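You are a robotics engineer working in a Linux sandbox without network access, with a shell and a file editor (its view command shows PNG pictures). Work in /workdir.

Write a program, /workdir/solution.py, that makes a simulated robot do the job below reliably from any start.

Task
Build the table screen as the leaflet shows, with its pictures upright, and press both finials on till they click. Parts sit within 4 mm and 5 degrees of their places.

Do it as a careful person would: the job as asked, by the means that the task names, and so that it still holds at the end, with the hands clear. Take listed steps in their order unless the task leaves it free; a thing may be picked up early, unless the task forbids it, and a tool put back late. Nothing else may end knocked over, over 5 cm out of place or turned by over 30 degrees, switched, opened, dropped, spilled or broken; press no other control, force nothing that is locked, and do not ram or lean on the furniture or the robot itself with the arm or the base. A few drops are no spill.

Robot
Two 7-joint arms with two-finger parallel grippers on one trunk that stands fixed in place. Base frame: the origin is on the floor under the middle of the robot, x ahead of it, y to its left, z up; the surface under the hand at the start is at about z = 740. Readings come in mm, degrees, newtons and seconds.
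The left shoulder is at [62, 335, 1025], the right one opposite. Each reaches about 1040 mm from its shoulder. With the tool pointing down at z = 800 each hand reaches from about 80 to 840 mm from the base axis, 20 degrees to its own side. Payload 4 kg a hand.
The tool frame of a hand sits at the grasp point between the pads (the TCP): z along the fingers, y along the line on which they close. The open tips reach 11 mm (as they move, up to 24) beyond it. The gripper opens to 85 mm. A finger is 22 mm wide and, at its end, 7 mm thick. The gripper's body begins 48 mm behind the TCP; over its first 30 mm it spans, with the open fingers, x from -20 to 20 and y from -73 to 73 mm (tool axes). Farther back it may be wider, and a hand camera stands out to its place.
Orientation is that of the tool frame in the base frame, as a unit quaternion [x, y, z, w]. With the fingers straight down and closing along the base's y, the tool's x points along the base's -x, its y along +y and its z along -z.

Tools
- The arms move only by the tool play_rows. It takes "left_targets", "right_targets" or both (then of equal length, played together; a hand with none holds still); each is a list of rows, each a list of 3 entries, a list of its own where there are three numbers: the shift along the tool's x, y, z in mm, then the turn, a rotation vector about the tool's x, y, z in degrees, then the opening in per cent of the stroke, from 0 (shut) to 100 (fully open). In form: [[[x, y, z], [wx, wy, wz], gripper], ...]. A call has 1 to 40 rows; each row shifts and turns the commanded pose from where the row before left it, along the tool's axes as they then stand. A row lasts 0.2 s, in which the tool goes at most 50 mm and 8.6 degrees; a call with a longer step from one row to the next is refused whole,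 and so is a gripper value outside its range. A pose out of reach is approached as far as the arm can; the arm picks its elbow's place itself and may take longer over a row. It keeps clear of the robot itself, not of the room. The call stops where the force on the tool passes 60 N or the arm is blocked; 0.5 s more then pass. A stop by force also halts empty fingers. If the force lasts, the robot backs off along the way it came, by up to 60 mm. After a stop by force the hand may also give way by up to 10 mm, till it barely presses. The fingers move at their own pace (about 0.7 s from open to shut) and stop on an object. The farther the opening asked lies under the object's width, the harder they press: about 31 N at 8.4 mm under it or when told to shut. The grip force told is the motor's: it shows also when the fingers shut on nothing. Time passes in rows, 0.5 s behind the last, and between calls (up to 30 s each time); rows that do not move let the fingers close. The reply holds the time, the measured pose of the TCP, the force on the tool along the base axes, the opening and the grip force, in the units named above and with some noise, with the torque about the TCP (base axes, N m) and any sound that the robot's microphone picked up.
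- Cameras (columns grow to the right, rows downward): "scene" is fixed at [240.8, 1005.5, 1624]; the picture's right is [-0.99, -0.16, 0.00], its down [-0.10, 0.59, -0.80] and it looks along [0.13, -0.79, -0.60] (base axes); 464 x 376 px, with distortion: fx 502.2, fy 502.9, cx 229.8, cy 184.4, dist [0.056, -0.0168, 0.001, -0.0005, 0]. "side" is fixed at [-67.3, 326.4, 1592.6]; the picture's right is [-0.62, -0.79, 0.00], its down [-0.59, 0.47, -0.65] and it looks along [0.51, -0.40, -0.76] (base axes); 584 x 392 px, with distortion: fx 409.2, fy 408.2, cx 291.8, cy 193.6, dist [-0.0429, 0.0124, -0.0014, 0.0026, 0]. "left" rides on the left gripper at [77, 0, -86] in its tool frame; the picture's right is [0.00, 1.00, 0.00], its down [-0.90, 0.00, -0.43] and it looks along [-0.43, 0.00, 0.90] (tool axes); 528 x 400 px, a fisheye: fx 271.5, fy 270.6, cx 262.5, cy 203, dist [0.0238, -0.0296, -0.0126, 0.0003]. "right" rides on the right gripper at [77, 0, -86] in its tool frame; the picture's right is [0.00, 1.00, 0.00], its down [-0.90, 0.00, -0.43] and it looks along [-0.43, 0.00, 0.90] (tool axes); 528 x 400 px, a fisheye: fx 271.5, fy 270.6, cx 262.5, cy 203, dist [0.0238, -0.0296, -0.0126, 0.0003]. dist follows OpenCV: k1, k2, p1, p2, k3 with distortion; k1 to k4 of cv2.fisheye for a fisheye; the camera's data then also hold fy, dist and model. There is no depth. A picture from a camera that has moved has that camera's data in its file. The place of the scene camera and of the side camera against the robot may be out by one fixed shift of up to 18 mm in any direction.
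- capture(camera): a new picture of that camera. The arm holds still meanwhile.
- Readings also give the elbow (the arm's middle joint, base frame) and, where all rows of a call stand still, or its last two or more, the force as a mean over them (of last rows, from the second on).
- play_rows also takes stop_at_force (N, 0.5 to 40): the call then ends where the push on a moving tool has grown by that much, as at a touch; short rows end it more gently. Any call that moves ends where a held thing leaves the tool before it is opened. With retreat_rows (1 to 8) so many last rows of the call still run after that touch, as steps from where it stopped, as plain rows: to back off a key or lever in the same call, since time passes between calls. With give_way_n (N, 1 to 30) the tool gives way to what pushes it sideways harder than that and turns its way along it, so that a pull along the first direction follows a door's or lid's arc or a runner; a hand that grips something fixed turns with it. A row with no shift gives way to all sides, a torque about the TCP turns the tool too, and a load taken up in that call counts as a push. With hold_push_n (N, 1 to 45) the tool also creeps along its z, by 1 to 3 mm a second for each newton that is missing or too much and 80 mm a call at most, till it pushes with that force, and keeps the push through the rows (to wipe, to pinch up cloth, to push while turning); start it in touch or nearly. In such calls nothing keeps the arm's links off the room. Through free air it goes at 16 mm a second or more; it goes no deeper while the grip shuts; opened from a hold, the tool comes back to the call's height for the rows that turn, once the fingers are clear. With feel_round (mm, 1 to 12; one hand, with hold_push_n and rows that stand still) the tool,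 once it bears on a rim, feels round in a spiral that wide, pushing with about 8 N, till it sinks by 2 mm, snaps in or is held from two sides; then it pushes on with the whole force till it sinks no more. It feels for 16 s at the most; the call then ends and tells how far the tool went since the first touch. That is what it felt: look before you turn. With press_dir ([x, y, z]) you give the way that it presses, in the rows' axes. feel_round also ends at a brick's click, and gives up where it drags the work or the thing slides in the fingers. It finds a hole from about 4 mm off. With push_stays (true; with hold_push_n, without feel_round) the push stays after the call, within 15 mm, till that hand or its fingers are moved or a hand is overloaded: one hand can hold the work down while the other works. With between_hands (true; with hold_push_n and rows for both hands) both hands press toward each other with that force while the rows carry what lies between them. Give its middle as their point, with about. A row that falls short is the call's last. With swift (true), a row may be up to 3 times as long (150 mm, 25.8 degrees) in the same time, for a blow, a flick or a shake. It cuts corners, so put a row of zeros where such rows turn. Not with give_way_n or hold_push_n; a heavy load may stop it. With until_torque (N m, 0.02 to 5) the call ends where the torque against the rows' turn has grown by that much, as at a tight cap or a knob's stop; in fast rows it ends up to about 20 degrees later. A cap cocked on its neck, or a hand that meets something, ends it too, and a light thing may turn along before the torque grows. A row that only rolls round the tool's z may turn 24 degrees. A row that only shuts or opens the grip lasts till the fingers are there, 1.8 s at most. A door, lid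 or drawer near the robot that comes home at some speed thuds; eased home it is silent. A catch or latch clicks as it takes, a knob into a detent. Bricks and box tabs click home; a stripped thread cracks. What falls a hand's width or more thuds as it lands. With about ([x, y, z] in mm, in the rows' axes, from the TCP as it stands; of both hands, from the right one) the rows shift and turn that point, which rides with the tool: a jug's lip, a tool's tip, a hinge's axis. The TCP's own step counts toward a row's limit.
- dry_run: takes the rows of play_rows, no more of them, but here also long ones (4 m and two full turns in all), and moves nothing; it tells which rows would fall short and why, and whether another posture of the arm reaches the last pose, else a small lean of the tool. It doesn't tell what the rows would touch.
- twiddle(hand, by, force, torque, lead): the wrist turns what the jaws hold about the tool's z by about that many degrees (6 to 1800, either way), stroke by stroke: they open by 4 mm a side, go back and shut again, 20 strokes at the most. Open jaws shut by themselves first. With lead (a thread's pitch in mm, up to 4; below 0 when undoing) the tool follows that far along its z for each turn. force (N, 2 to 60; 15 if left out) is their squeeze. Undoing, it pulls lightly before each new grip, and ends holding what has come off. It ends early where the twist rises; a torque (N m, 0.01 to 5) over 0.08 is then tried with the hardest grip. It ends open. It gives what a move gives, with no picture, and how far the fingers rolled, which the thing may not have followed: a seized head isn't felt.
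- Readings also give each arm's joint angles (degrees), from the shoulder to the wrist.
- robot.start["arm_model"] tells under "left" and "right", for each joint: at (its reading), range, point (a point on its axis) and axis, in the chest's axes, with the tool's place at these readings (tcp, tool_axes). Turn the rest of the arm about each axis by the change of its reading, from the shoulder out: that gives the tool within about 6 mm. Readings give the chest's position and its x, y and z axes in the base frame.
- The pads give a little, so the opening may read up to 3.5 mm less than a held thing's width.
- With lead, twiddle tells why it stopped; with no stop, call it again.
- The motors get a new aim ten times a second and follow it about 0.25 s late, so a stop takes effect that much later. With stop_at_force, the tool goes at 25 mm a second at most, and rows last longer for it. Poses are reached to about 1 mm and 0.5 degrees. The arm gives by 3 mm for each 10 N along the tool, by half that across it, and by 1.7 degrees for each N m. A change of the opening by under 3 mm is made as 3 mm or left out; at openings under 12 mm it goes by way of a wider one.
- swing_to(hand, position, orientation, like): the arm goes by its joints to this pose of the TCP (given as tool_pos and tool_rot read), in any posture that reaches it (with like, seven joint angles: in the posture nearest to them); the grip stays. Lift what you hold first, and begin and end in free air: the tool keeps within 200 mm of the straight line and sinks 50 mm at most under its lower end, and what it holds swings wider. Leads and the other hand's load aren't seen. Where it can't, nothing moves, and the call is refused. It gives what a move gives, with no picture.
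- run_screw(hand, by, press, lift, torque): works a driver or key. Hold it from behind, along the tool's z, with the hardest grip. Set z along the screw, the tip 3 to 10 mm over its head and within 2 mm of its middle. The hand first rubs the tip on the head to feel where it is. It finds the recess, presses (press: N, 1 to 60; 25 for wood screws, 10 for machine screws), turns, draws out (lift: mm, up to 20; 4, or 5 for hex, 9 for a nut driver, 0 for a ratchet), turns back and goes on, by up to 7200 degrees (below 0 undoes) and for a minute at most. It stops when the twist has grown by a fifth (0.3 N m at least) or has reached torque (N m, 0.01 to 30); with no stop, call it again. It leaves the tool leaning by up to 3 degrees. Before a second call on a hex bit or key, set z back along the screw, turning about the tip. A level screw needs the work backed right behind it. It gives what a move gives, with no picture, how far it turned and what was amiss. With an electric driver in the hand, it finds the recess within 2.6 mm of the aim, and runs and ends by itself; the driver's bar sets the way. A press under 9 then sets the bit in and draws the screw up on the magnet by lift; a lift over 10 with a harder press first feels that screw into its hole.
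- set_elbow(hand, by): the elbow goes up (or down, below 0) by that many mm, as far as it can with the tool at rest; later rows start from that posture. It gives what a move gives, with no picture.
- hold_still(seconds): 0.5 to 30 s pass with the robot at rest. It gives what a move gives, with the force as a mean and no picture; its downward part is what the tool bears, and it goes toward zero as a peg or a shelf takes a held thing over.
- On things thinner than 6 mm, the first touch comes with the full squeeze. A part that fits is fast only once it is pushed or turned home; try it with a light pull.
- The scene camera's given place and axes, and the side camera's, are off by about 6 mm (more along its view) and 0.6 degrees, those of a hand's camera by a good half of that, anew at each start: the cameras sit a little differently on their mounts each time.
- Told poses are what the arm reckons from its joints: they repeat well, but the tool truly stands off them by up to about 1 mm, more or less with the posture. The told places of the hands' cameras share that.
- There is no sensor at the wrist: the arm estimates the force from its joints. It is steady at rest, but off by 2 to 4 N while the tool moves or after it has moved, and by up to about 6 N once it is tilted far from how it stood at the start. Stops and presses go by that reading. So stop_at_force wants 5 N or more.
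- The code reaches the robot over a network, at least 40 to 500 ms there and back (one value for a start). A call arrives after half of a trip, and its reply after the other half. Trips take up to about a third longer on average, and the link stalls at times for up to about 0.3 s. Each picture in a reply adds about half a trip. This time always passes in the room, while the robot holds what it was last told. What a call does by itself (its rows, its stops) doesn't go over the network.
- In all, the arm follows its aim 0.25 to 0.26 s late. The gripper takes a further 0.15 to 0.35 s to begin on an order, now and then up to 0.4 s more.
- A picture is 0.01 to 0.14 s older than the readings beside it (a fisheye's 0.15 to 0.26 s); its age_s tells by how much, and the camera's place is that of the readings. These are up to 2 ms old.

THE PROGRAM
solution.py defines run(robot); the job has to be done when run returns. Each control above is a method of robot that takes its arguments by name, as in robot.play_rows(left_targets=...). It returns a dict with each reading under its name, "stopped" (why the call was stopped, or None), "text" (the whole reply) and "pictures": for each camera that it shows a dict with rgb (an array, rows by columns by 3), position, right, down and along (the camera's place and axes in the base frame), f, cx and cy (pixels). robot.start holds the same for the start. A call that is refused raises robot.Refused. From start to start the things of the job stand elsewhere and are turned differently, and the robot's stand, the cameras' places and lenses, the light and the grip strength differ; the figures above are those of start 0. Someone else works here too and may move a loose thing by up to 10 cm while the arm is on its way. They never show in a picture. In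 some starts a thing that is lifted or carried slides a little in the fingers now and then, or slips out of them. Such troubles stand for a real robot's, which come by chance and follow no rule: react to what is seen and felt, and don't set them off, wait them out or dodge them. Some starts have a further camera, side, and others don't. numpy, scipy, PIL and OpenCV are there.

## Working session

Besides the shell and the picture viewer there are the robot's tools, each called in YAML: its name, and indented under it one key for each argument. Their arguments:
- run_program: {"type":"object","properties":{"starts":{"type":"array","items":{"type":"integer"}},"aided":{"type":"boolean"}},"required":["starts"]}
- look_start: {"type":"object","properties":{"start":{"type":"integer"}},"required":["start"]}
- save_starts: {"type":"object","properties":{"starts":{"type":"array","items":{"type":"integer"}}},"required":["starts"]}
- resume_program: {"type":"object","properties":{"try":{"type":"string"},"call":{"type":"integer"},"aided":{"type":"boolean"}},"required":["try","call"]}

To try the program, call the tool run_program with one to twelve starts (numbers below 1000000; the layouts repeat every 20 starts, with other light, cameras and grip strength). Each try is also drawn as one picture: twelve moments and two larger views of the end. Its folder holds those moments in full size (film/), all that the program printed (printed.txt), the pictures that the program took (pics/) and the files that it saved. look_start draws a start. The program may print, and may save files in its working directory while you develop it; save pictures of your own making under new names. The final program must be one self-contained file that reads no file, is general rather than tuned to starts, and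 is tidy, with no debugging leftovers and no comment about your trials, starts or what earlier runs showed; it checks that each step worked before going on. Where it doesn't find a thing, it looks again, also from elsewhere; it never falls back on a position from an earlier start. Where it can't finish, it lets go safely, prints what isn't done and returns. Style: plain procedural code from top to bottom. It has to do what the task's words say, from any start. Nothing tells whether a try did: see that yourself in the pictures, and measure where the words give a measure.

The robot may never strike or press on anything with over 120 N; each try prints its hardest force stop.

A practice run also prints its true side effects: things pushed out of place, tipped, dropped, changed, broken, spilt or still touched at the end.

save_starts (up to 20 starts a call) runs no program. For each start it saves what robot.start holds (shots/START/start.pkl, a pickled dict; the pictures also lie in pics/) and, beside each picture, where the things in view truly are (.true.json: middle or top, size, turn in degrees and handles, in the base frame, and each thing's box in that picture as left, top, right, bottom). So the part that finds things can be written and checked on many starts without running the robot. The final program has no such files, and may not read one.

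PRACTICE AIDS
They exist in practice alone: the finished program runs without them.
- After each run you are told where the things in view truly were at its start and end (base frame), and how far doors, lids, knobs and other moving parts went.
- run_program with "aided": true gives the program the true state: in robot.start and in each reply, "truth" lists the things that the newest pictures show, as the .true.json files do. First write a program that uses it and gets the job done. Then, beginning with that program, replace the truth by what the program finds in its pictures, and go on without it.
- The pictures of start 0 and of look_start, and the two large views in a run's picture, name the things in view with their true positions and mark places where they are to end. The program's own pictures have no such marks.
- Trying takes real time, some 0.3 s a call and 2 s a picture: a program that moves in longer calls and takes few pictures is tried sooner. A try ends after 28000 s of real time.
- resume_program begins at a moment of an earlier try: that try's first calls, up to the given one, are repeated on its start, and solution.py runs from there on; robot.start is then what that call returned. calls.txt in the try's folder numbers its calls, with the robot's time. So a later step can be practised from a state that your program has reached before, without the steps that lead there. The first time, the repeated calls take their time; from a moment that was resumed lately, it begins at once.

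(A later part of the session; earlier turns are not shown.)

run_program:
  starts: [216,217,218,219,220,221,222,223,228,229,233,224]

```text
start 216: the program ran to its end; ended at 1146 s after 659 calls; force stops 0; side effects: none; picture: runs/041_start216/film.png
truly, at the start (base frame, mm): screen base middle [528.0, -31.0, 756.0], turned -76.0 degrees; carved brace middle [571.0, -227.0, 789.0], turned -92.0 degrees; carved brace middle [568.0, -289.0, 789.0], turned -92.0 degrees; carved brace middle [566.0, -351.0, 789.0], turned -92.0 degrees; carved brace middle [563.0, -413.0, 789.0], turned -92.0 degrees; grooved post middle [658.0, -274.0, 851.0], turned 178.0 degrees; grooved post middle [654.0, -374.0, 851.0], turned 178.0 degrees; narrow panel middle [614.0, 368.0, 769.0], turned -81.0 degrees; middle rail middle [555.0, 358.0, 756.0], turned -81.0 degrees; plum blossom panel middle [683.0, 379.0, 801.0], turned -81.0 degrees; top rail middle [464.0, 420.0, 767.0], turned -72.0 degrees; brass finial middle [694.0, -327.0, 758.0], turned -45.0 degrees; brass finial middle [481.0, -421.0, 758.0], turned -38.0 degrees; post board middle [586.0, -321.0, 755.0], turned -92.0 degrees
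truly, at the end (base frame, mm): screen base middle [528.0, -31.0, 756.0], turned -76.0 degrees; carved brace middle [580.0, -101.0, 798.0], turned -76.0 degrees; carved brace middle [516.0, -117.0, 798.0], turned 104.0 degrees; carved brace middle [540.0, 54.0, 798.0], turned -76.0 degrees; carved brace middle [476.0, 38.0, 798.0], turned 104.0 degrees; grooved post middle [548.0, -109.0, 855.0], turned 104.0 degrees; grooved post middle [508.0, 46.0, 855.0], turned -76.0 degrees; narrow panel middle [528.0, -31.0, 793.0], turned -76.0 degrees; middle rail middle [528.0, -31.0, 820.0], turned -76.0 degrees; plum blossom panel middle [529.0, -32.0, 879.0], turned 104.0 degrees; top rail middle [528.0, -32.0, 951.0], turned -75.0 degrees; brass finial middle [507.0, 49.0, 960.0], turned 170.0 degrees; brass finial middle [549.0, -112.0, 960.0], turned -113.0 degrees; post board middle [586.0, -321.0, 755.0], turned -92.0 degrees; panel board middle [590.0, 364.0, 751.0], turned -81.0 degrees
The screen is built.

start 217: the program ran to its end; ended at 1177 s after 691 calls; force stops 0; side effects: none; picture: runs/041_start217/film.png
truly, at the start (base frame, mm): screen base middle [383.0, 30.0, 756.0], turned 174.0 degrees; carved brace middle [435.0, -138.0, 789.0], turned -84.0 degrees; carved brace middle [441.0, -200.0, 789.0], turned -84.0 degrees; carved brace middle [447.0, -262.0, 789.0], turned -84.0 degrees; carved brace middle [453.0, -324.0, 789.0], turned -84.0 degrees; grooved post middle [528.0, -173.0, 851.0], turned -174.0 degrees; grooved post middle [537.0, -272.0, 851.0], turned -174.0 degrees; narrow panel middle [519.0, 418.0, 769.0], turned -91.0 degrees; middle rail middle [433.0, 360.0, 756.0], turned 93.0 degrees;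 plum blossom panel middle [589.0, 418.0, 801.0], turned -91.0 degrees; top rail middle [332.0, 299.0, 749.0], turned -94.0 degrees; brass finial middle [367.0, -146.0, 758.0], turned -59.0 degrees; brass finial middle [365.0, -350.0, 758.0], turned -144.0 degrees; post board middle [463.0, -229.0, 755.0], turned -84.0 degrees; screen leaflet middle [770.0, 118.0, 873.0], turned -92.0 degrees
truly, at the end (base frame, mm): screen base middle [383.0, 30.0, 756.0], turned 174.0 degrees; carved brace middle [466.0, 55.0, 798.0], turned -6.0 degrees; carved brace middle [459.0, -11.0, 798.0], turned 174.0 degrees; carved brace middle [307.0, 71.0, 798.0], turned -6.0 degrees; carved brace middle [300.0, 6.0, 798.0], turned 174.0 degrees; grooved post middle [463.0, 22.0, 854.0], turned 174.0 degrees; grooved post middle [304.0, 39.0, 854.0], turned -6.0 degrees; narrow panel middle [384.0, 30.0, 793.0], turned -6.0 degrees; middle rail middle [383.0, 31.0, 820.0], turned 174.0 degrees; plum blossom panel middle [383.0, 30.0, 879.0], turned -6.0 degrees; top rail middle [383.0, 30.0, 951.0], turned 174.0 degrees; brass finial middle [300.0, 39.0, 960.0], turned -87.0 degrees; brass finial middle [466.0, 22.0, 960.0], turned -74.0 degrees; panel board middle [494.0, 419.0, 751.0], turned -91.0 degrees; post board middle [463.0, -229.0, 755.0], turned -84.0 degrees
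The screen is built.

start 218: the program ran to its end; ended at 1862 s after 993 calls; force stops 0; side effects: none; picture: runs/041_start218/film.png
truly, at the start (base frame, mm): screen base middle [442.0, 5.0, 756.0], turned 9.0 degrees; carved brace middle [530.0, -188.0, 789.0], turned -95.0 degrees; carved brace middle [524.0, -250.0, 789.0], turned -95.0 degrees; carved brace middle [519.0, -312.0, 789.0], turned -95.0 degrees; carved brace middle [513.0, -373.0, 789.0], turned -95.0 degrees; grooved post middle [614.0, -239.0, 851.0], turned 175.0 degrees; grooved post middle [605.0, -339.0, 851.0], turned 175.0 degrees; narrow panel middle [551.0, 325.0, 769.0], turned -107.0 degrees; middle rail middle [493.0, 342.0, 756.0], turned -107.0 degrees; plum blossom panel middle [617.0, 304.0, 801.0], turned -107.0 degrees; top rail middle [424.0, 394.0, 767.0], turned 44.0 degrees; brass finial middle [675.0, -130.0, 749.0], turned -122.0 degrees; brass finial middle [648.0, -283.0, 758.0], turned 102.0 degrees; post board middle [540.0, -282.0, 755.0], turned -95.0 degrees; screen leaflet middle [868.0, 28.0, 873.0], turned -98.0 degrees; panel board middle [527.0, 332.0, 751.0], turned -107.0 degrees
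truly, at the end (base frame, mm): screen base middle [442.0, 4.0, 756.0], turned 9.0 degrees; carved brace middle [368.0, -41.0, 798.0], turned -171.0 degrees; carved brace middle [358.0, 25.0, 798.0], turned 9.0 degrees; carved brace middle [515.0, 50.0, 798.0], turned 9.0 degrees; carved brace middle [526.0, -16.0, 798.0], turned -171.0 degrees; grooved post middle [363.0, -8.0, 855.0], turned 8.0 degrees; grooved post middle [520.0, 17.0, 855.0], turned -171.0 degrees; narrow panel middle [441.0, 5.0, 793.0], turned 9.0 degrees; middle rail middle [442.0, 5.0, 820.0], turned 9.0 degrees; plum blossom panel middle [442.0, 4.0, 879.0], turned -171.0 degrees; top rail middle [442.0, 4.0, 951.0], turned 9.0 degrees; brass finial middle [359.0, -8.0, 960.0], turned -178.0 degrees; brass finial middle [523.0, 17.0, 960.0], turned -119.0 degrees; post board middle [540.0, -282.0, 755.0], turned -95.0 degrees; panel board middle [527.0, 332.0, 751.0], turned -107.0 degrees
Trying again: the brace has slid in the fingers
Trying again: the brace has slid in the fingers
Trying again: the brace does not line up
Trying again: the brace cannot be made out in the hand
Trying again: the brace cannot be made out in the hand
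The screen is built.

start 219: the program ran to its end; ended at 1259 s after 683 calls; force stops 0; side effects: none; picture: runs/041_start219/film.png
truly, at the start (base frame, mm): screen base middle [387.0, -110.0, 756.0], turned 121.0 degrees; carved brace middle [450.0, -301.0, 789.0], turned -88.0 degrees; carved brace middle [452.0, -363.0, 789.0], turned -88.0 degrees; carved brace middle [454.0, -425.0, 789.0], turned -88.0 degrees; carved brace middle [456.0, -487.0, 789.0], turned -88.0 degrees; grooved post middle [540.0, -341.0, 851.0], turned -178.0 degrees; grooved post middle [543.0, -441.0, 851.0], turned -178.0 degrees; narrow panel middle [521.0, 275.0, 769.0], turned -87.0 degrees; middle rail middle [507.0, 150.0, 755.0], turned 167.0 degrees; plum blossom panel middle [591.0, 278.0, 801.0], turned -87.0 degrees; top rail middle [396.0, 268.0, 767.0], turned -87.0 degrees; brass finial middle [568.0, -281.0, 758.0], turned 102.0 degrees; brass finial middle [348.0, -235.0, 749.0], turned -53.0 degrees; post board middle [472.0, -393.0, 755.0], turned -88.0 degrees; panel board middle [496.0, 273.0, 751.0], turned -87.0 degrees
truly, at the end (base frame, mm): screen base middle [387.0, -109.0, 756.0], turned 121.0 degrees; carved brace middle [456.0, -161.0, 798.0], turned -59.0 degrees; carved brace middle [399.0, -195.0, 798.0], turned 121.0 degrees; carved brace middle [375.0, -24.0, 798.0], turned -59.0 degrees; carved brace middle [318.0, -58.0, 798.0], turned 121.0 degrees; grooved post middle [428.0, -178.0, 855.0], turned 121.0 degrees; grooved post middle [346.0, -41.0, 855.0], turned -59.0 degrees; narrow panel middle [387.0, -110.0, 793.0], turned -60.0 degrees; middle rail middle [387.0, -109.0, 820.0], turned 120.0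 degrees; plum blossom panel middle [387.0, -110.0, 879.0], turned 121.0 degrees; top rail middle [387.0, -109.0, 951.0], turned 121.0 degrees; brass finial middle [345.0, -38.0, 960.0], turned 99.0 degrees; brass finial middle [429.0, -181.0, 960.0], turned 175.0 degrees; post board middle [472.0, -393.0, 755.0], turned -88.0 degrees; panel board middle [496.0, 273.0, 751.0], turned -87.0 degrees
Trying again: the brace has slid in the fingers
The screen is built.

start 220: the program ran to its end; ended at 1217 s after 697 calls; force stops 0; side effects: none; picture: runs/041_start220/film.png
truly, at the start (base frame, mm): screen base middle [389.0, -8.0, 756.0], turned -127.0 degrees; carved brace middle [415.0, -182.0, 789.0], turned -90.0 degrees; carved brace middle [414.0, -244.0, 789.0], turned -90.0 degrees; carved brace middle [414.0, -306.0, 789.0], turned -90.0 degrees; carved brace middle [414.0, -368.0, 789.0], turned -90.0 degrees; grooved post middle [503.0, -225.0, 851.0], turned 180.0 degrees; grooved post middle [502.0, -325.0, 851.0], turned 180.0 degrees; narrow panel middle [466.0, 299.0, 769.0], turned -91.0 degrees; middle rail middle [406.0, 300.0, 756.0], turned -91.0 degrees; plum blossom panel middle [536.0, 298.0, 801.0], turned -91.0 degrees; top rail middle [337.0, 278.0, 767.0], turned 69.0 degrees; brass finial middle [340.0, -291.0, 758.0], turned 74.0 degrees; brass finial middle [539.0, -268.0, 758.0], turned -62.0 degrees; post board middle [433.0, -275.0, 755.0], turned -90.0 degrees; panel board middle [441.0, 300.0, 751.0], turned -91.0 degrees
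truly, at the end (base frame, mm): screen base middle [388.0, -7.0, 756.0], turned -127.0 degrees; carved brace middle [366.0, -90.0, 798.0], turned -127.0 degrees; carved brace middle [314.0, -51.0, 798.0], turned 54.0 degrees; carved brace middle [462.0, 38.0, 798.0], turned -127.0 degrees; carved brace middle [409.0, 78.0, 798.0], turned 53.0 degrees; grooved post middle [340.0, -70.0, 854.0], turned 53.0 degrees; grooved post middle [436.0, 58.0, 854.0], turned -126.0 degrees; narrow panel middle [388.0, -7.0, 793.0], turned -127.0 degrees; middle rail middle [387.0, -6.0, 820.0], turned -127.0 degrees; plum blossom panel middle [388.0, -7.0, 879.0], turned -127.0 degrees; top rail middle [388.0, -7.0, 951.0], turned 53.0 degrees; brass finial middle [338.0, -73.0, 960.0], turned -43.0 degrees; brass finial middle [438.0, 60.0, 960.0], turned -74.0 degrees; post board middle [433.0, -275.0, 755.0], turned -90.0 degrees; panel board middle [441.0, 300.0, 751.0], turned -91.0 degrees
Trying again: the brace has slid in the fingers
The screen is built.

start 221: the program ran to its end; ended at 1075 s after 639 calls; force stops 0; side effects: none; picture: runs/041_start221/film.png
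truly, at the start (base frame, mm): screen base middle [329.0, 21.0, 756.0], turned -33.0 degrees; carved brace middle [406.0, -197.0, 789.0], turned -94.0 degrees; carved brace middle [402.0, -259.0, 789.0], turned -94.0 degrees; carved brace middle [398.0, -320.0, 789.0], turned -94.0 degrees; carved brace middle [393.0, -382.0, 789.0], turned -94.0 degrees; grooved post middle [492.0, -246.0, 851.0], turned 176.0 degrees; grooved post middle [485.0, -346.0, 851.0], turned 176.0 degrees; narrow panel middle [457.0, 366.0, 769.0], turned -96.0 degrees; middle rail middle [397.0, 373.0, 756.0], turned -96.0 degrees; plum blossom panel middle [526.0, 359.0, 801.0], turned -96.0 degrees; top rail middle [320.0, 291.0, 767.0], turned -85.0 degrees; brass finial middle [350.0, -190.0, 758.0], turned -109.0 degrees; brass finial middle [569.0, -290.0, 749.0], turned -156.0 degrees; post board middle [418.0, -291.0, 755.0], turned -94.0 degrees; panel board middle [432.0, 369.0, 751.0], turned -96.0 degrees; screen leaflet middle [775.0, 25.0, 873.0], turned -95.0 degrees
truly, at the end (base frame, mm): screen base middle [329.0, 21.0, 756.0], turned -33.0 degrees; carved brace middle [414.0, 5.0, 798.0], turned -33.0 degrees; carved brace middle [378.0, -50.0, 798.0], turned 147.0 degrees; carved brace middle [281.0, 93.0, 798.0], turned -33.0 degrees; carved brace middle [244.0, 38.0, 798.0], turned 147.0 degrees; grooved post middle [396.0, -22.0, 854.0], turned 147.0 degrees; grooved post middle [262.0, 65.0, 854.0], turned -33.0 degrees; narrow panel middle [329.0, 22.0, 793.0], turned -34.0 degrees; middle rail middle [328.0, 22.0, 820.0], turned -34.0 degrees; plum blossom panel middle [328.0, 22.0, 879.0], turned 147.0 degrees; top rail middle [329.0, 22.0, 951.0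], turned -33.0 degrees; brass finial middle [259.0, 67.0, 960.0], turned 33.0 degrees; brass finial middle [399.0, -24.0, 960.0], turned 78.0 degrees; post board middle [418.0, -291.0, 755.0], turned -94.0 degrees; panel board middle [432.0, 369.0, 751.0], turned -96.0 degrees
The screen is built.

start 222: the program ran to its end; ended at 1411 s after 742 calls; force stops 0; side effects: none; picture: runs/041_start222/film.png
truly, at the start (base frame, mm): screen base middle [336.0, 67.0, 756.0], turned -164.0 degrees; carved brace middle [428.0, -233.0, 789.0], turned -100.0 degrees; carved brace middle [418.0, -294.0, 789.0], turned -100.0 degrees; carved brace middle [407.0, -355.0, 789.0], turned -100.0 degrees; carved brace middle [396.0, -416.0, 789.0], turned -100.0 degrees; grooved post middle [508.0, -290.0, 851.0], turned 170.0 degrees; grooved post middle [491.0, -389.0, 851.0], turned 170.0 degrees; narrow panel middle [457.0, 332.0, 769.0], turned -89.0 degrees; middle rail middle [397.0, 369.0, 756.0], turned 70.0 degrees; plum blossom panel middle [527.0, 333.0, 801.0], turned -89.0 degrees; top rail middle [332.0, 330.0, 767.0], turned -89.0 degrees; brass finial middle [482.0, -441.0, 758.0], turned 104.0 degrees; brass finial middle [481.0, -244.0, 758.0], turned 160.0 degrees; post board middle [431.0, -327.0, 755.0], turned -100.0 degrees; screen leaflet middle [750.0, -67.0, 873.0], turned -110.0 degrees; panel board middle [432.0, 332.0, 751.0], turned -89.0 degrees
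truly, at the end (base frame, mm): screen base middle [336.0, 67.0, 756.0], turned -164.0 degrees; carved brace middle [268.0, 13.0, 798.0], turned -164.0 degrees; carved brace middle [250.0, 77.0, 798.0], turned 16.0 degrees; carved brace middle [422.0, 58.0, 798.0], turned -164.0 degrees; carved brace middle [404.0, 121.0, 798.0], turned 16.0 degrees; grooved post middle [259.0, 45.0, 855.0], turned 16.0 degrees; grooved post middle [413.0, 89.0, 855.0], turned -164.0 degrees; narrow panel middle [336.0, 67.0, 793.0], turned 16.0 degrees; middle rail middle [336.0, 67.0, 820.0], turned -164.0 degrees; plum blossom panel middle [336.0, 67.0, 879.0], turned -164.0 degrees; top rail middle [336.0, 67.0, 951.0], turned 16.0 degrees; brass finial middle [256.0, 44.0, 960.0], turned -81.0 degrees; brass finial middle [416.0, 90.0, 960.0], turned 157.0 degrees; post board middle [430.0, -328.0, 755.0], turned -100.0 degrees; panel board middle [432.0, 332.0, 751.0], turned -89.0 degrees
Trying again: the top rail slipped out of the left hand
The screen is built.

start 223: the program ran to its end; ended at 1231 s after 722 calls; force stops 0; side effects: none; picture: runs/041_start223/film.png
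truly, at the start (base frame, mm): screen base middle [377.0, 5.0, 756.0], turned 61.0 degrees; carved brace middle [465.0, -253.0, 789.0], turned -90.0 degrees; carved brace middle [465.0, -315.0, 789.0], turned -90.0 degrees; carved brace middle [465.0, -377.0, 789.0], turned -90.0 degrees; carved brace middle [465.0, -439.0, 789.0], turned -90.0 degrees; grooved post middle [554.0, -296.0, 851.0], turned 180.0 degrees; grooved post middle [554.0, -396.0, 851.0], turned 180.0 degrees; narrow panel middle [519.0, 370.0, 769.0], turned -88.0 degrees; middle rail middle [484.0, 292.0, 756.0], turned 90.0 degrees; plum blossom panel middle [589.0, 373.0, 801.0], turned -88.0 degrees; top rail middle [361.0, 299.0, 765.0], turned 67.0 degrees; brass finial middle [593.0, -442.0, 758.0], turned 13.0 degrees; brass finial middle [503.0, -408.0, 758.0], turned -40.0 degrees; post board middle [484.0, -346.0, 755.0], turned -90.0 degrees; screen leaflet middle [803.0, -77.0, 873.0], turned -98.0 degrees
truly, at the end (base frame, mm): screen base middle [377.0, 5.0, 756.0], turned 61.0 degrees; carved brace middle [367.0, -81.0, 798.0], turned -119.0 degrees; carved brace middle [309.0, -49.0, 798.0], turned 61.0 degrees; carved brace middle [445.0, 59.0, 798.0], turned -119.0 degrees; carved brace middle [387.0, 91.0, 798.0], turned 61.0 degrees; grooved post middle [338.0, -65.0, 854.0], turned 61.0 degrees; grooved post middle [416.0, 75.0, 854.0], turned -119.0 degrees; narrow panel middle [377.0, 5.0, 793.0], turned -119.0 degrees; middle rail middle [377.0, 5.0, 820.0], turned -119.0 degrees; plum blossom panel middle [377.0, 6.0, 879.0], turned -119.0 degrees; top rail middle [377.0, 5.0, 951.0], turned 61.0 degrees; brass finial middle [336.0, -68.0, 960.0], turned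 -96.0 degrees; brass finial middle [418.0, 78.0, 960.0], turned 157.0 degrees; post board middle [484.0, -346.0, 755.0], turned -90.0 degrees; panel board middle [494.0, 369.0, 751.0], turned -88.0 degrees
Trying again: the finial slipped out of the right hand
The screen is built.

start 228: the program ran to its end; ended at 1127 s after 676 calls; force stops 0; side effects: none; picture: runs/041_start228/film.png
truly, at the start (base frame, mm): screen base middle [389.0, 112.0, 756.0], turned 16.0 degrees; carved brace middle [478.0, -99.0, 789.0], turned -106.0 degrees; carved brace middle [461.0, -159.0, 789.0], turned -106.0 degrees; carved brace middle [443.0, -218.0, 789.0], turned -106.0 degrees; carved brace middle [426.0, -278.0, 789.0], turned -106.0 degrees; grooved post middle [551.0, -165.0, 851.0], turned 164.0 degrees; grooved post middle [523.0, -261.0, 851.0], turned 164.0 degrees; narrow panel middle [520.0, 414.0, 769.0], turned -109.0 degrees; middle rail middle [460.0, 326.0, 756.0], turned 71.0 degrees; plum blossom panel middle [586.0, 391.0, 801.0], turned -109.0 degrees; top rail middle [423.0, 523.0, 767.0], turned -98.0 degrees; brass finial middle [371.0, -149.0, 758.0], turned 161.0 degrees; brass finial middle [397.0, -68.0, 758.0], turned -31.0 degrees; panel board middle [497.0, 423.0, 751.0], turned -109.0 degrees; post board middle [470.0, -194.0, 755.0], turned -106.0 degrees; screen leaflet middle [806.0, 157.0, 873.0], turned -85.0 degrees
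truly, at the end (base frame, mm): screen base middle [389.0, 112.0, 756.0], turned 16.0 degrees; carved brace middle [321.0, 58.0, 798.0], turned -164.0 degrees; carved brace middle [303.0, 122.0, 798.0], turned 16.0 degrees; carved brace middle [475.0, 103.0, 798.0], turned -164.0 degrees; carved brace middle [456.0, 166.0, 798.0], turned 16.0 degrees; grooved post middle [312.0, 90.0, 854.0], turned 16.0 degrees; grooved post middle [465.0, 134.0, 854.0], turned -164.0 degrees; narrow panel middle [389.0, 112.0, 793.0], turned 16.0 degrees; middle rail middle [389.0, 112.0, 820.0], turned -164.0 degrees; plum blossom panel middle [389.0, 112.0, 879.0], turned -164.0 degrees; top rail middle [389.0, 112.0, 951.0], turned -164.0 degrees; brass finial middle [309.0, 89.0, 960.0], turned -36.0 degrees; brass finial middle [469.0, 135.0, 960.0], turned -110.0 degrees; panel board middle [497.0, 423.0, 751.0], turned -109.0 degrees; post board middle [470.0, -194.0, 755.0], turned -106.0 degrees
The screen is built.

start 229: the program ran to its end; ended at 1140 s after 667 calls; force stops 0; side effects: none; picture: runs/041_start229/film.png
truly, at the start (base frame, mm): screen base middle [503.0, 25.0, 756.0], turned -83.0 degrees; carved brace middle [449.0, -180.0, 789.0], turned -99.0 degrees; carved brace middle [438.0, -241.0, 789.0], turned -99.0 degrees; carved brace middle [428.0, -302.0, 789.0], turned -99.0 degrees; carved brace middle [418.0, -363.0, 789.0], turned -99.0 degrees; grooved post middle [529.0, -237.0, 851.0], turned 171.0 degrees; grooved post middle [512.0, -335.0, 851.0], turned 171.0 degrees; narrow panel middle [507.0, 388.0, 769.0], turned -106.0 degrees; middle rail middle [450.0, 405.0, 756.0], turned -106.0 degrees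; plum blossom panel middle [574.0, 368.0, 801.0], turned -106.0 degrees; top rail middle [387.0, 424.0, 767.0], turned -106.0 degrees; brass finial middle [603.0, -344.0, 749.0], turned 153.0 degrees; brass finial middle [367.0, -427.0, 749.0], turned 79.0 degrees; post board middle [452.0, -275.0, 755.0], turned -99.0 degrees; screen leaflet middle [771.0, 96.0, 873.0], turned -86.0 degrees
truly, at the end (base frame, mm): screen base middle [502.0, 25.0, 756.0], turned -83.0 degrees; carved brace middle [545.0, -51.0, 798.0], turned -83.0 degrees; carved brace middle [480.0, -59.0, 798.0], turned 97.0 degrees; carved brace middle [525.0, 108.0, 798.0], turned -83.0 degrees; carved brace middle [460.0, 100.0, 798.0], turned 97.0 degrees; grooved post middle [512.0, -55.0, 854.0], turned 97.0 degrees; grooved post middle [493.0, 104.0, 854.0], turned -83.0 degrees; narrow panel middle [503.0, 24.0, 793.0], turned -83.0 degrees; middle rail middle [503.0, 25.0, 820.0], turned -83.0 degrees; plum blossom panel middle [502.0, 25.0, 879.0], turned -83.0 degrees; top rail middle [502.0, 25.0, 951.0], turned -83.0 degrees; brass finial middle [513.0, -58.0, 960.0], turned 31.0 degrees; brass finial middle [492.0, 108.0, 960.0], turned -60.0 degrees; panel board middle [483.0, 395.0, 751.0], turned -106.0 degrees; post board middle [452.0, -275.0, 755.0], turned -99.0 degrees
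The screen is built.

start 233: the program ran to its end; ended at 1340 s after 737 calls; force stops 0; side effects: none; picture: runs/041_start233/film.png
truly, at the start (base frame, mm): screen base middle [442.0, 96.0, 756.0], turned -39.0 degrees; carved brace middle [433.0, -177.0, 789.0], turned -94.0 degrees; carved brace middle [429.0, -239.0, 789.0], turned -94.0 degrees; carved brace middle [424.0, -301.0, 789.0], turned -94.0 degrees; carved brace middle [420.0, -363.0, 789.0], turned -94.0 degrees; grooved post middle [518.0, -226.0, 851.0], turned 176.0 degrees; grooved post middle [511.0, -326.0, 851.0], turned 176.0 degrees; narrow panel middle [467.0, 394.0, 769.0], turned -109.0 degrees; middle rail middle [511.0, 484.0, 756.0], turned 163.0 degrees; plum blossom panel middle [533.0, 371.0, 801.0], turned -109.0 degrees; top rail middle [314.0, 456.0, 764.0], turned -123.0 degrees; brass finial middle [317.0, -175.0, 749.0], turned -116.0 degrees; brass finial middle [521.0, -185.0, 758.0], turned 109.0 degrees; post board middle [445.0, -271.0, 755.0], turned -94.0 degrees; panel board middle [444.0, 402.0, 751.0], turned -109.0 degrees; screen leaflet middle [778.0, 90.0, 873.0], turned -83.0 degrees
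truly, at the end (base frame, mm): screen base middle [443.0, 97.0, 756.0], turned -39.0 degrees; carved brace middle [526.0, 72.0, 798.0], turned -39.0 degrees; carved brace middle [484.0, 21.0, 798.0], turned 141.0 degrees; carved brace middle [401.0, 173.0, 798.0], turned -39.0 degrees; carved brace middle [360.0, 121.0, 798.0], turned 141.0 degrees; grooved post middle [505.0, 47.0, 854.0], turned 141.0 degrees; grooved post middle [381.0, 147.0, 854.0], turned -39.0 degrees; narrow panel middle [443.0, 97.0, 793.0], turned -39.0 degrees; middle rail middle [443.0, 97.0, 820.0], turned 141.0 degrees; plum blossom panel middle [443.0, 97.0, 879.0], turned 141.0 degrees; top rail middle [443.0, 97.0, 951.0], turned -39.0 degrees; brass finial middle [508.0, 44.0, 960.0], turned -122.0 degrees; brass finial middle [378.0, 149.0, 960.0], turned -75.0 degrees; panel board middle [443.0, 402.0, 751.0], turned -109.0 degrees; post board middle [445.0, -271.0, 755.0], turned -94.0 degrees
Trying again: there is no way to take the middle rail
The screen is built.

start 224: the program ran to its end; ended at 1110 s after 673 calls; force stops 0; side effects: none; picture: runs/041_start224/film.png
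truly, at the start (base frame, mm): screen base middle [479.0, 102.0, 756.0], turned -102.0 degrees; carved brace middle [468.0, -188.0, 789.0], turned -88.0 degrees; carved brace middle [470.0, -250.0, 789.0], turned -88.0 degrees; carved brace middle [473.0, -312.0, 789.0], turned -88.0 degrees; carved brace middle [475.0, -374.0, 789.0], turned -88.0 degrees; grooved post middle [558.0, -228.0, 851.0], turned -178.0 degrees; grooved post middle [562.0, -328.0, 851.0], turned -178.0 degrees; narrow panel middle [506.0, 415.0, 769.0], turned -88.0 degrees; middle rail middle [456.0, 330.0, 756.0], turned -84.0 degrees; plum blossom panel middle [575.0, 417.0, 801.0], turned -88.0 degrees; top rail middle [381.0, 411.0, 767.0], turned -88.0 degrees; brass finial middle [619.0, -214.0, 751.0], turned -37.0 degrees; brass finial middle [385.0, -249.0, 758.0], turned -8.0 degrees; post board middle [490.0, -280.0, 755.0], turned -88.0 degrees; panel board middle [481.0, 414.0, 751.0], turned -88.0 degrees
truly, at the end (base frame, mm): screen base middle [478.0, 102.0, 756.0], turned -101.0 degrees; carved brace middle [495.0, 17.0, 798.0], turned -101.0 degrees; carved brace middle [430.0, 30.0, 798.0], turned 79.0 degrees; carved brace middle [526.0, 174.0, 798.0], turned -101.0 degrees; carved brace middle [461.0, 187.0, 798.0], turned 79.0 degrees; grooved post middle [463.0, 24.0, 854.0], turned 79.0 degrees; grooved post middle [494.0, 181.0, 854.0], turned -101.0 degrees; narrow panel middle [478.0, 101.0, 793.0], turned -101.0 degrees; middle rail middle [478.0, 103.0, 820.0], turned -101.0 degrees; plum blossom panel middle [479.0, 102.0, 879.0], turned -101.0 degrees; top rail middle [478.0, 102.0, 951.0], turned -101.0 degrees; brass finial middle [494.0,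 184.0, 960.0], turned -139.0 degrees; brass finial middle [462.0, 20.0, 960.0], turned -94.0 degrees; panel board middle [480.0, 414.0, 751.0], turned -88.0 degrees; post board middle [490.0, -280.0, 755.0], turned -88.0 degrees
The screen is built.
```

```bash
cd /workdir; cat tools/front.py | head -30; OMP_NUM_THREADS=1 python3 tools/front.py 041_start216:528,-31,-76 041_start217:383,30,174 041_start218:442,4,9 041_start219:387,-109,121 041_start220:388,-7,-127 041_start221:329,21,-33 041_start222:336,67,-164 041_start223:377,5,61 041_start228:389,112,16 041_start229:502,25,-83 041_start233:443,97,-39 041_start224:478,102,-101
```

```text
"""front.py RUN:x,y,yaw ... : rectified front views of the narrow and plum panels from the run's own pictures"""
import sys,json,glob,os; sys.path.insert(0,'/workdir/tools')
from dbg import *
import cv2
m=module()
def views(d,lo):
    fs=sorted(glob.glob(f'/workdir/runs/{d}/pics/*_left.json')+glob.glob(f'/workdir/runs/{d}/pics/*_right.json'),key=lambda f:int(os.path.basename(f).split('_')[0]))
    for f in fs[int(len(fs)*lo[0]):int(len(fs)*lo[1])]:
        j=json.load(open(f)); T=m.shift(*j['position']); T[:3,:3]=np.array([j['right'],j['down'],j['along']]).T
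        yield f[:-4]+'png',{'pose':T,'focus':np.array([j['f'],j['fy']]),'centre':np.array([j['cx'],j['cy']]),'lens':np.array(j['dist']),'rgb':np.zeros((400,528,3))}
def best(d,T,z0,z1,span,s=2.0):
    xs,zs=np.meshgrid(np.arange(-76,76,1/s),np.arange(z1,z0,-1/s)); out=[]
    for f,v in views(d,span):
        e=m.carry(m.inverse(T),v['pose'][:3,3]); side=np.sign(e[1])
        P=m.carry(T,np.dstack([-side*xs,np.full(xs.shape,3*side),zs])); px=m.project(v,P)
        r=e-[0,0,(z0+z1)/2]; q=abs(r[1])/np.linalg.norm(r)**2*m.in_picture(v,px).mean()
        if q<0.0005: continue
        im=m.sample(np.array(Image.open(f).convert('RGB')),px); g=im.astype(float)
        blue=((g[...,2]>g[...,0]+3)|(g[...,1]>g[...,0]+10)).mean()
        out.append((q*blue**2,im))
    im=max(out,key=lambda o:o[0])[1].astype(float); return Image.fromarray(np.clip(255*(im/np.percentile(im,99))**0.7,0,255).astype(np.uint8))
ims=[]
for a in sys.argv[1:]:
    d,p=a.split(':'); p=[float(v) for v in p.split(',')]; T=m.shift(p[0],p[1],740)@m.turn(z=p[2])
    if len(p)>3: im=best(d,T,0,58,(0,.6))
    else:
        im=Image.new('RGB',(304,300)); im.paste(best(d,T,87,191,(.6,1)),(0,0)); im.paste(best(d,T,29,75,(.55,1)),(0,208))
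    ImageDraw.Draw(im).text((3,3),d[-3:]+(' start' if len(p)>3 else ''),fill=(255,255,0)); ims.append(im)
pack(ims,width=1240)
```

View /workdir/v/a.png

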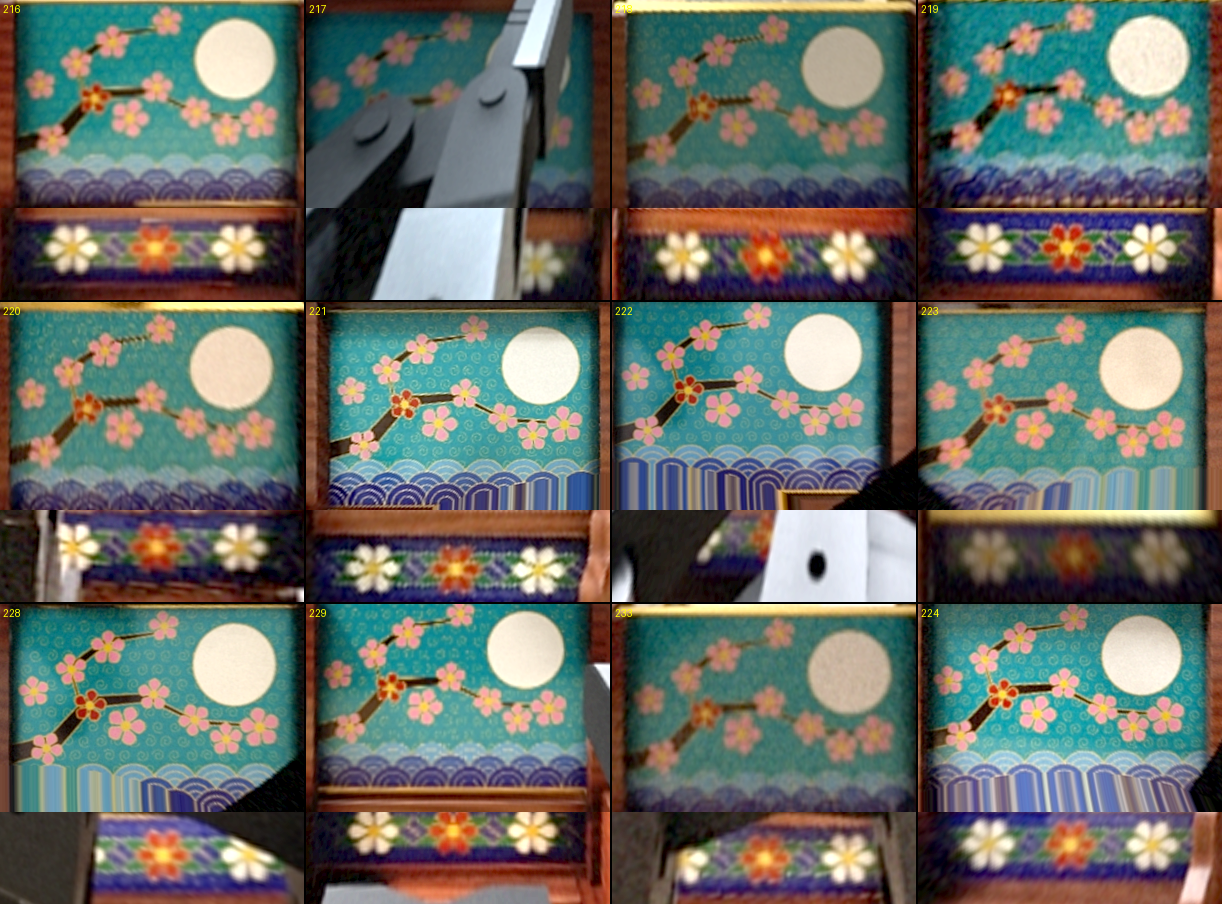

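```bash
cd /workdir; tools/build.sh
```

```text
2168 solution.py
```

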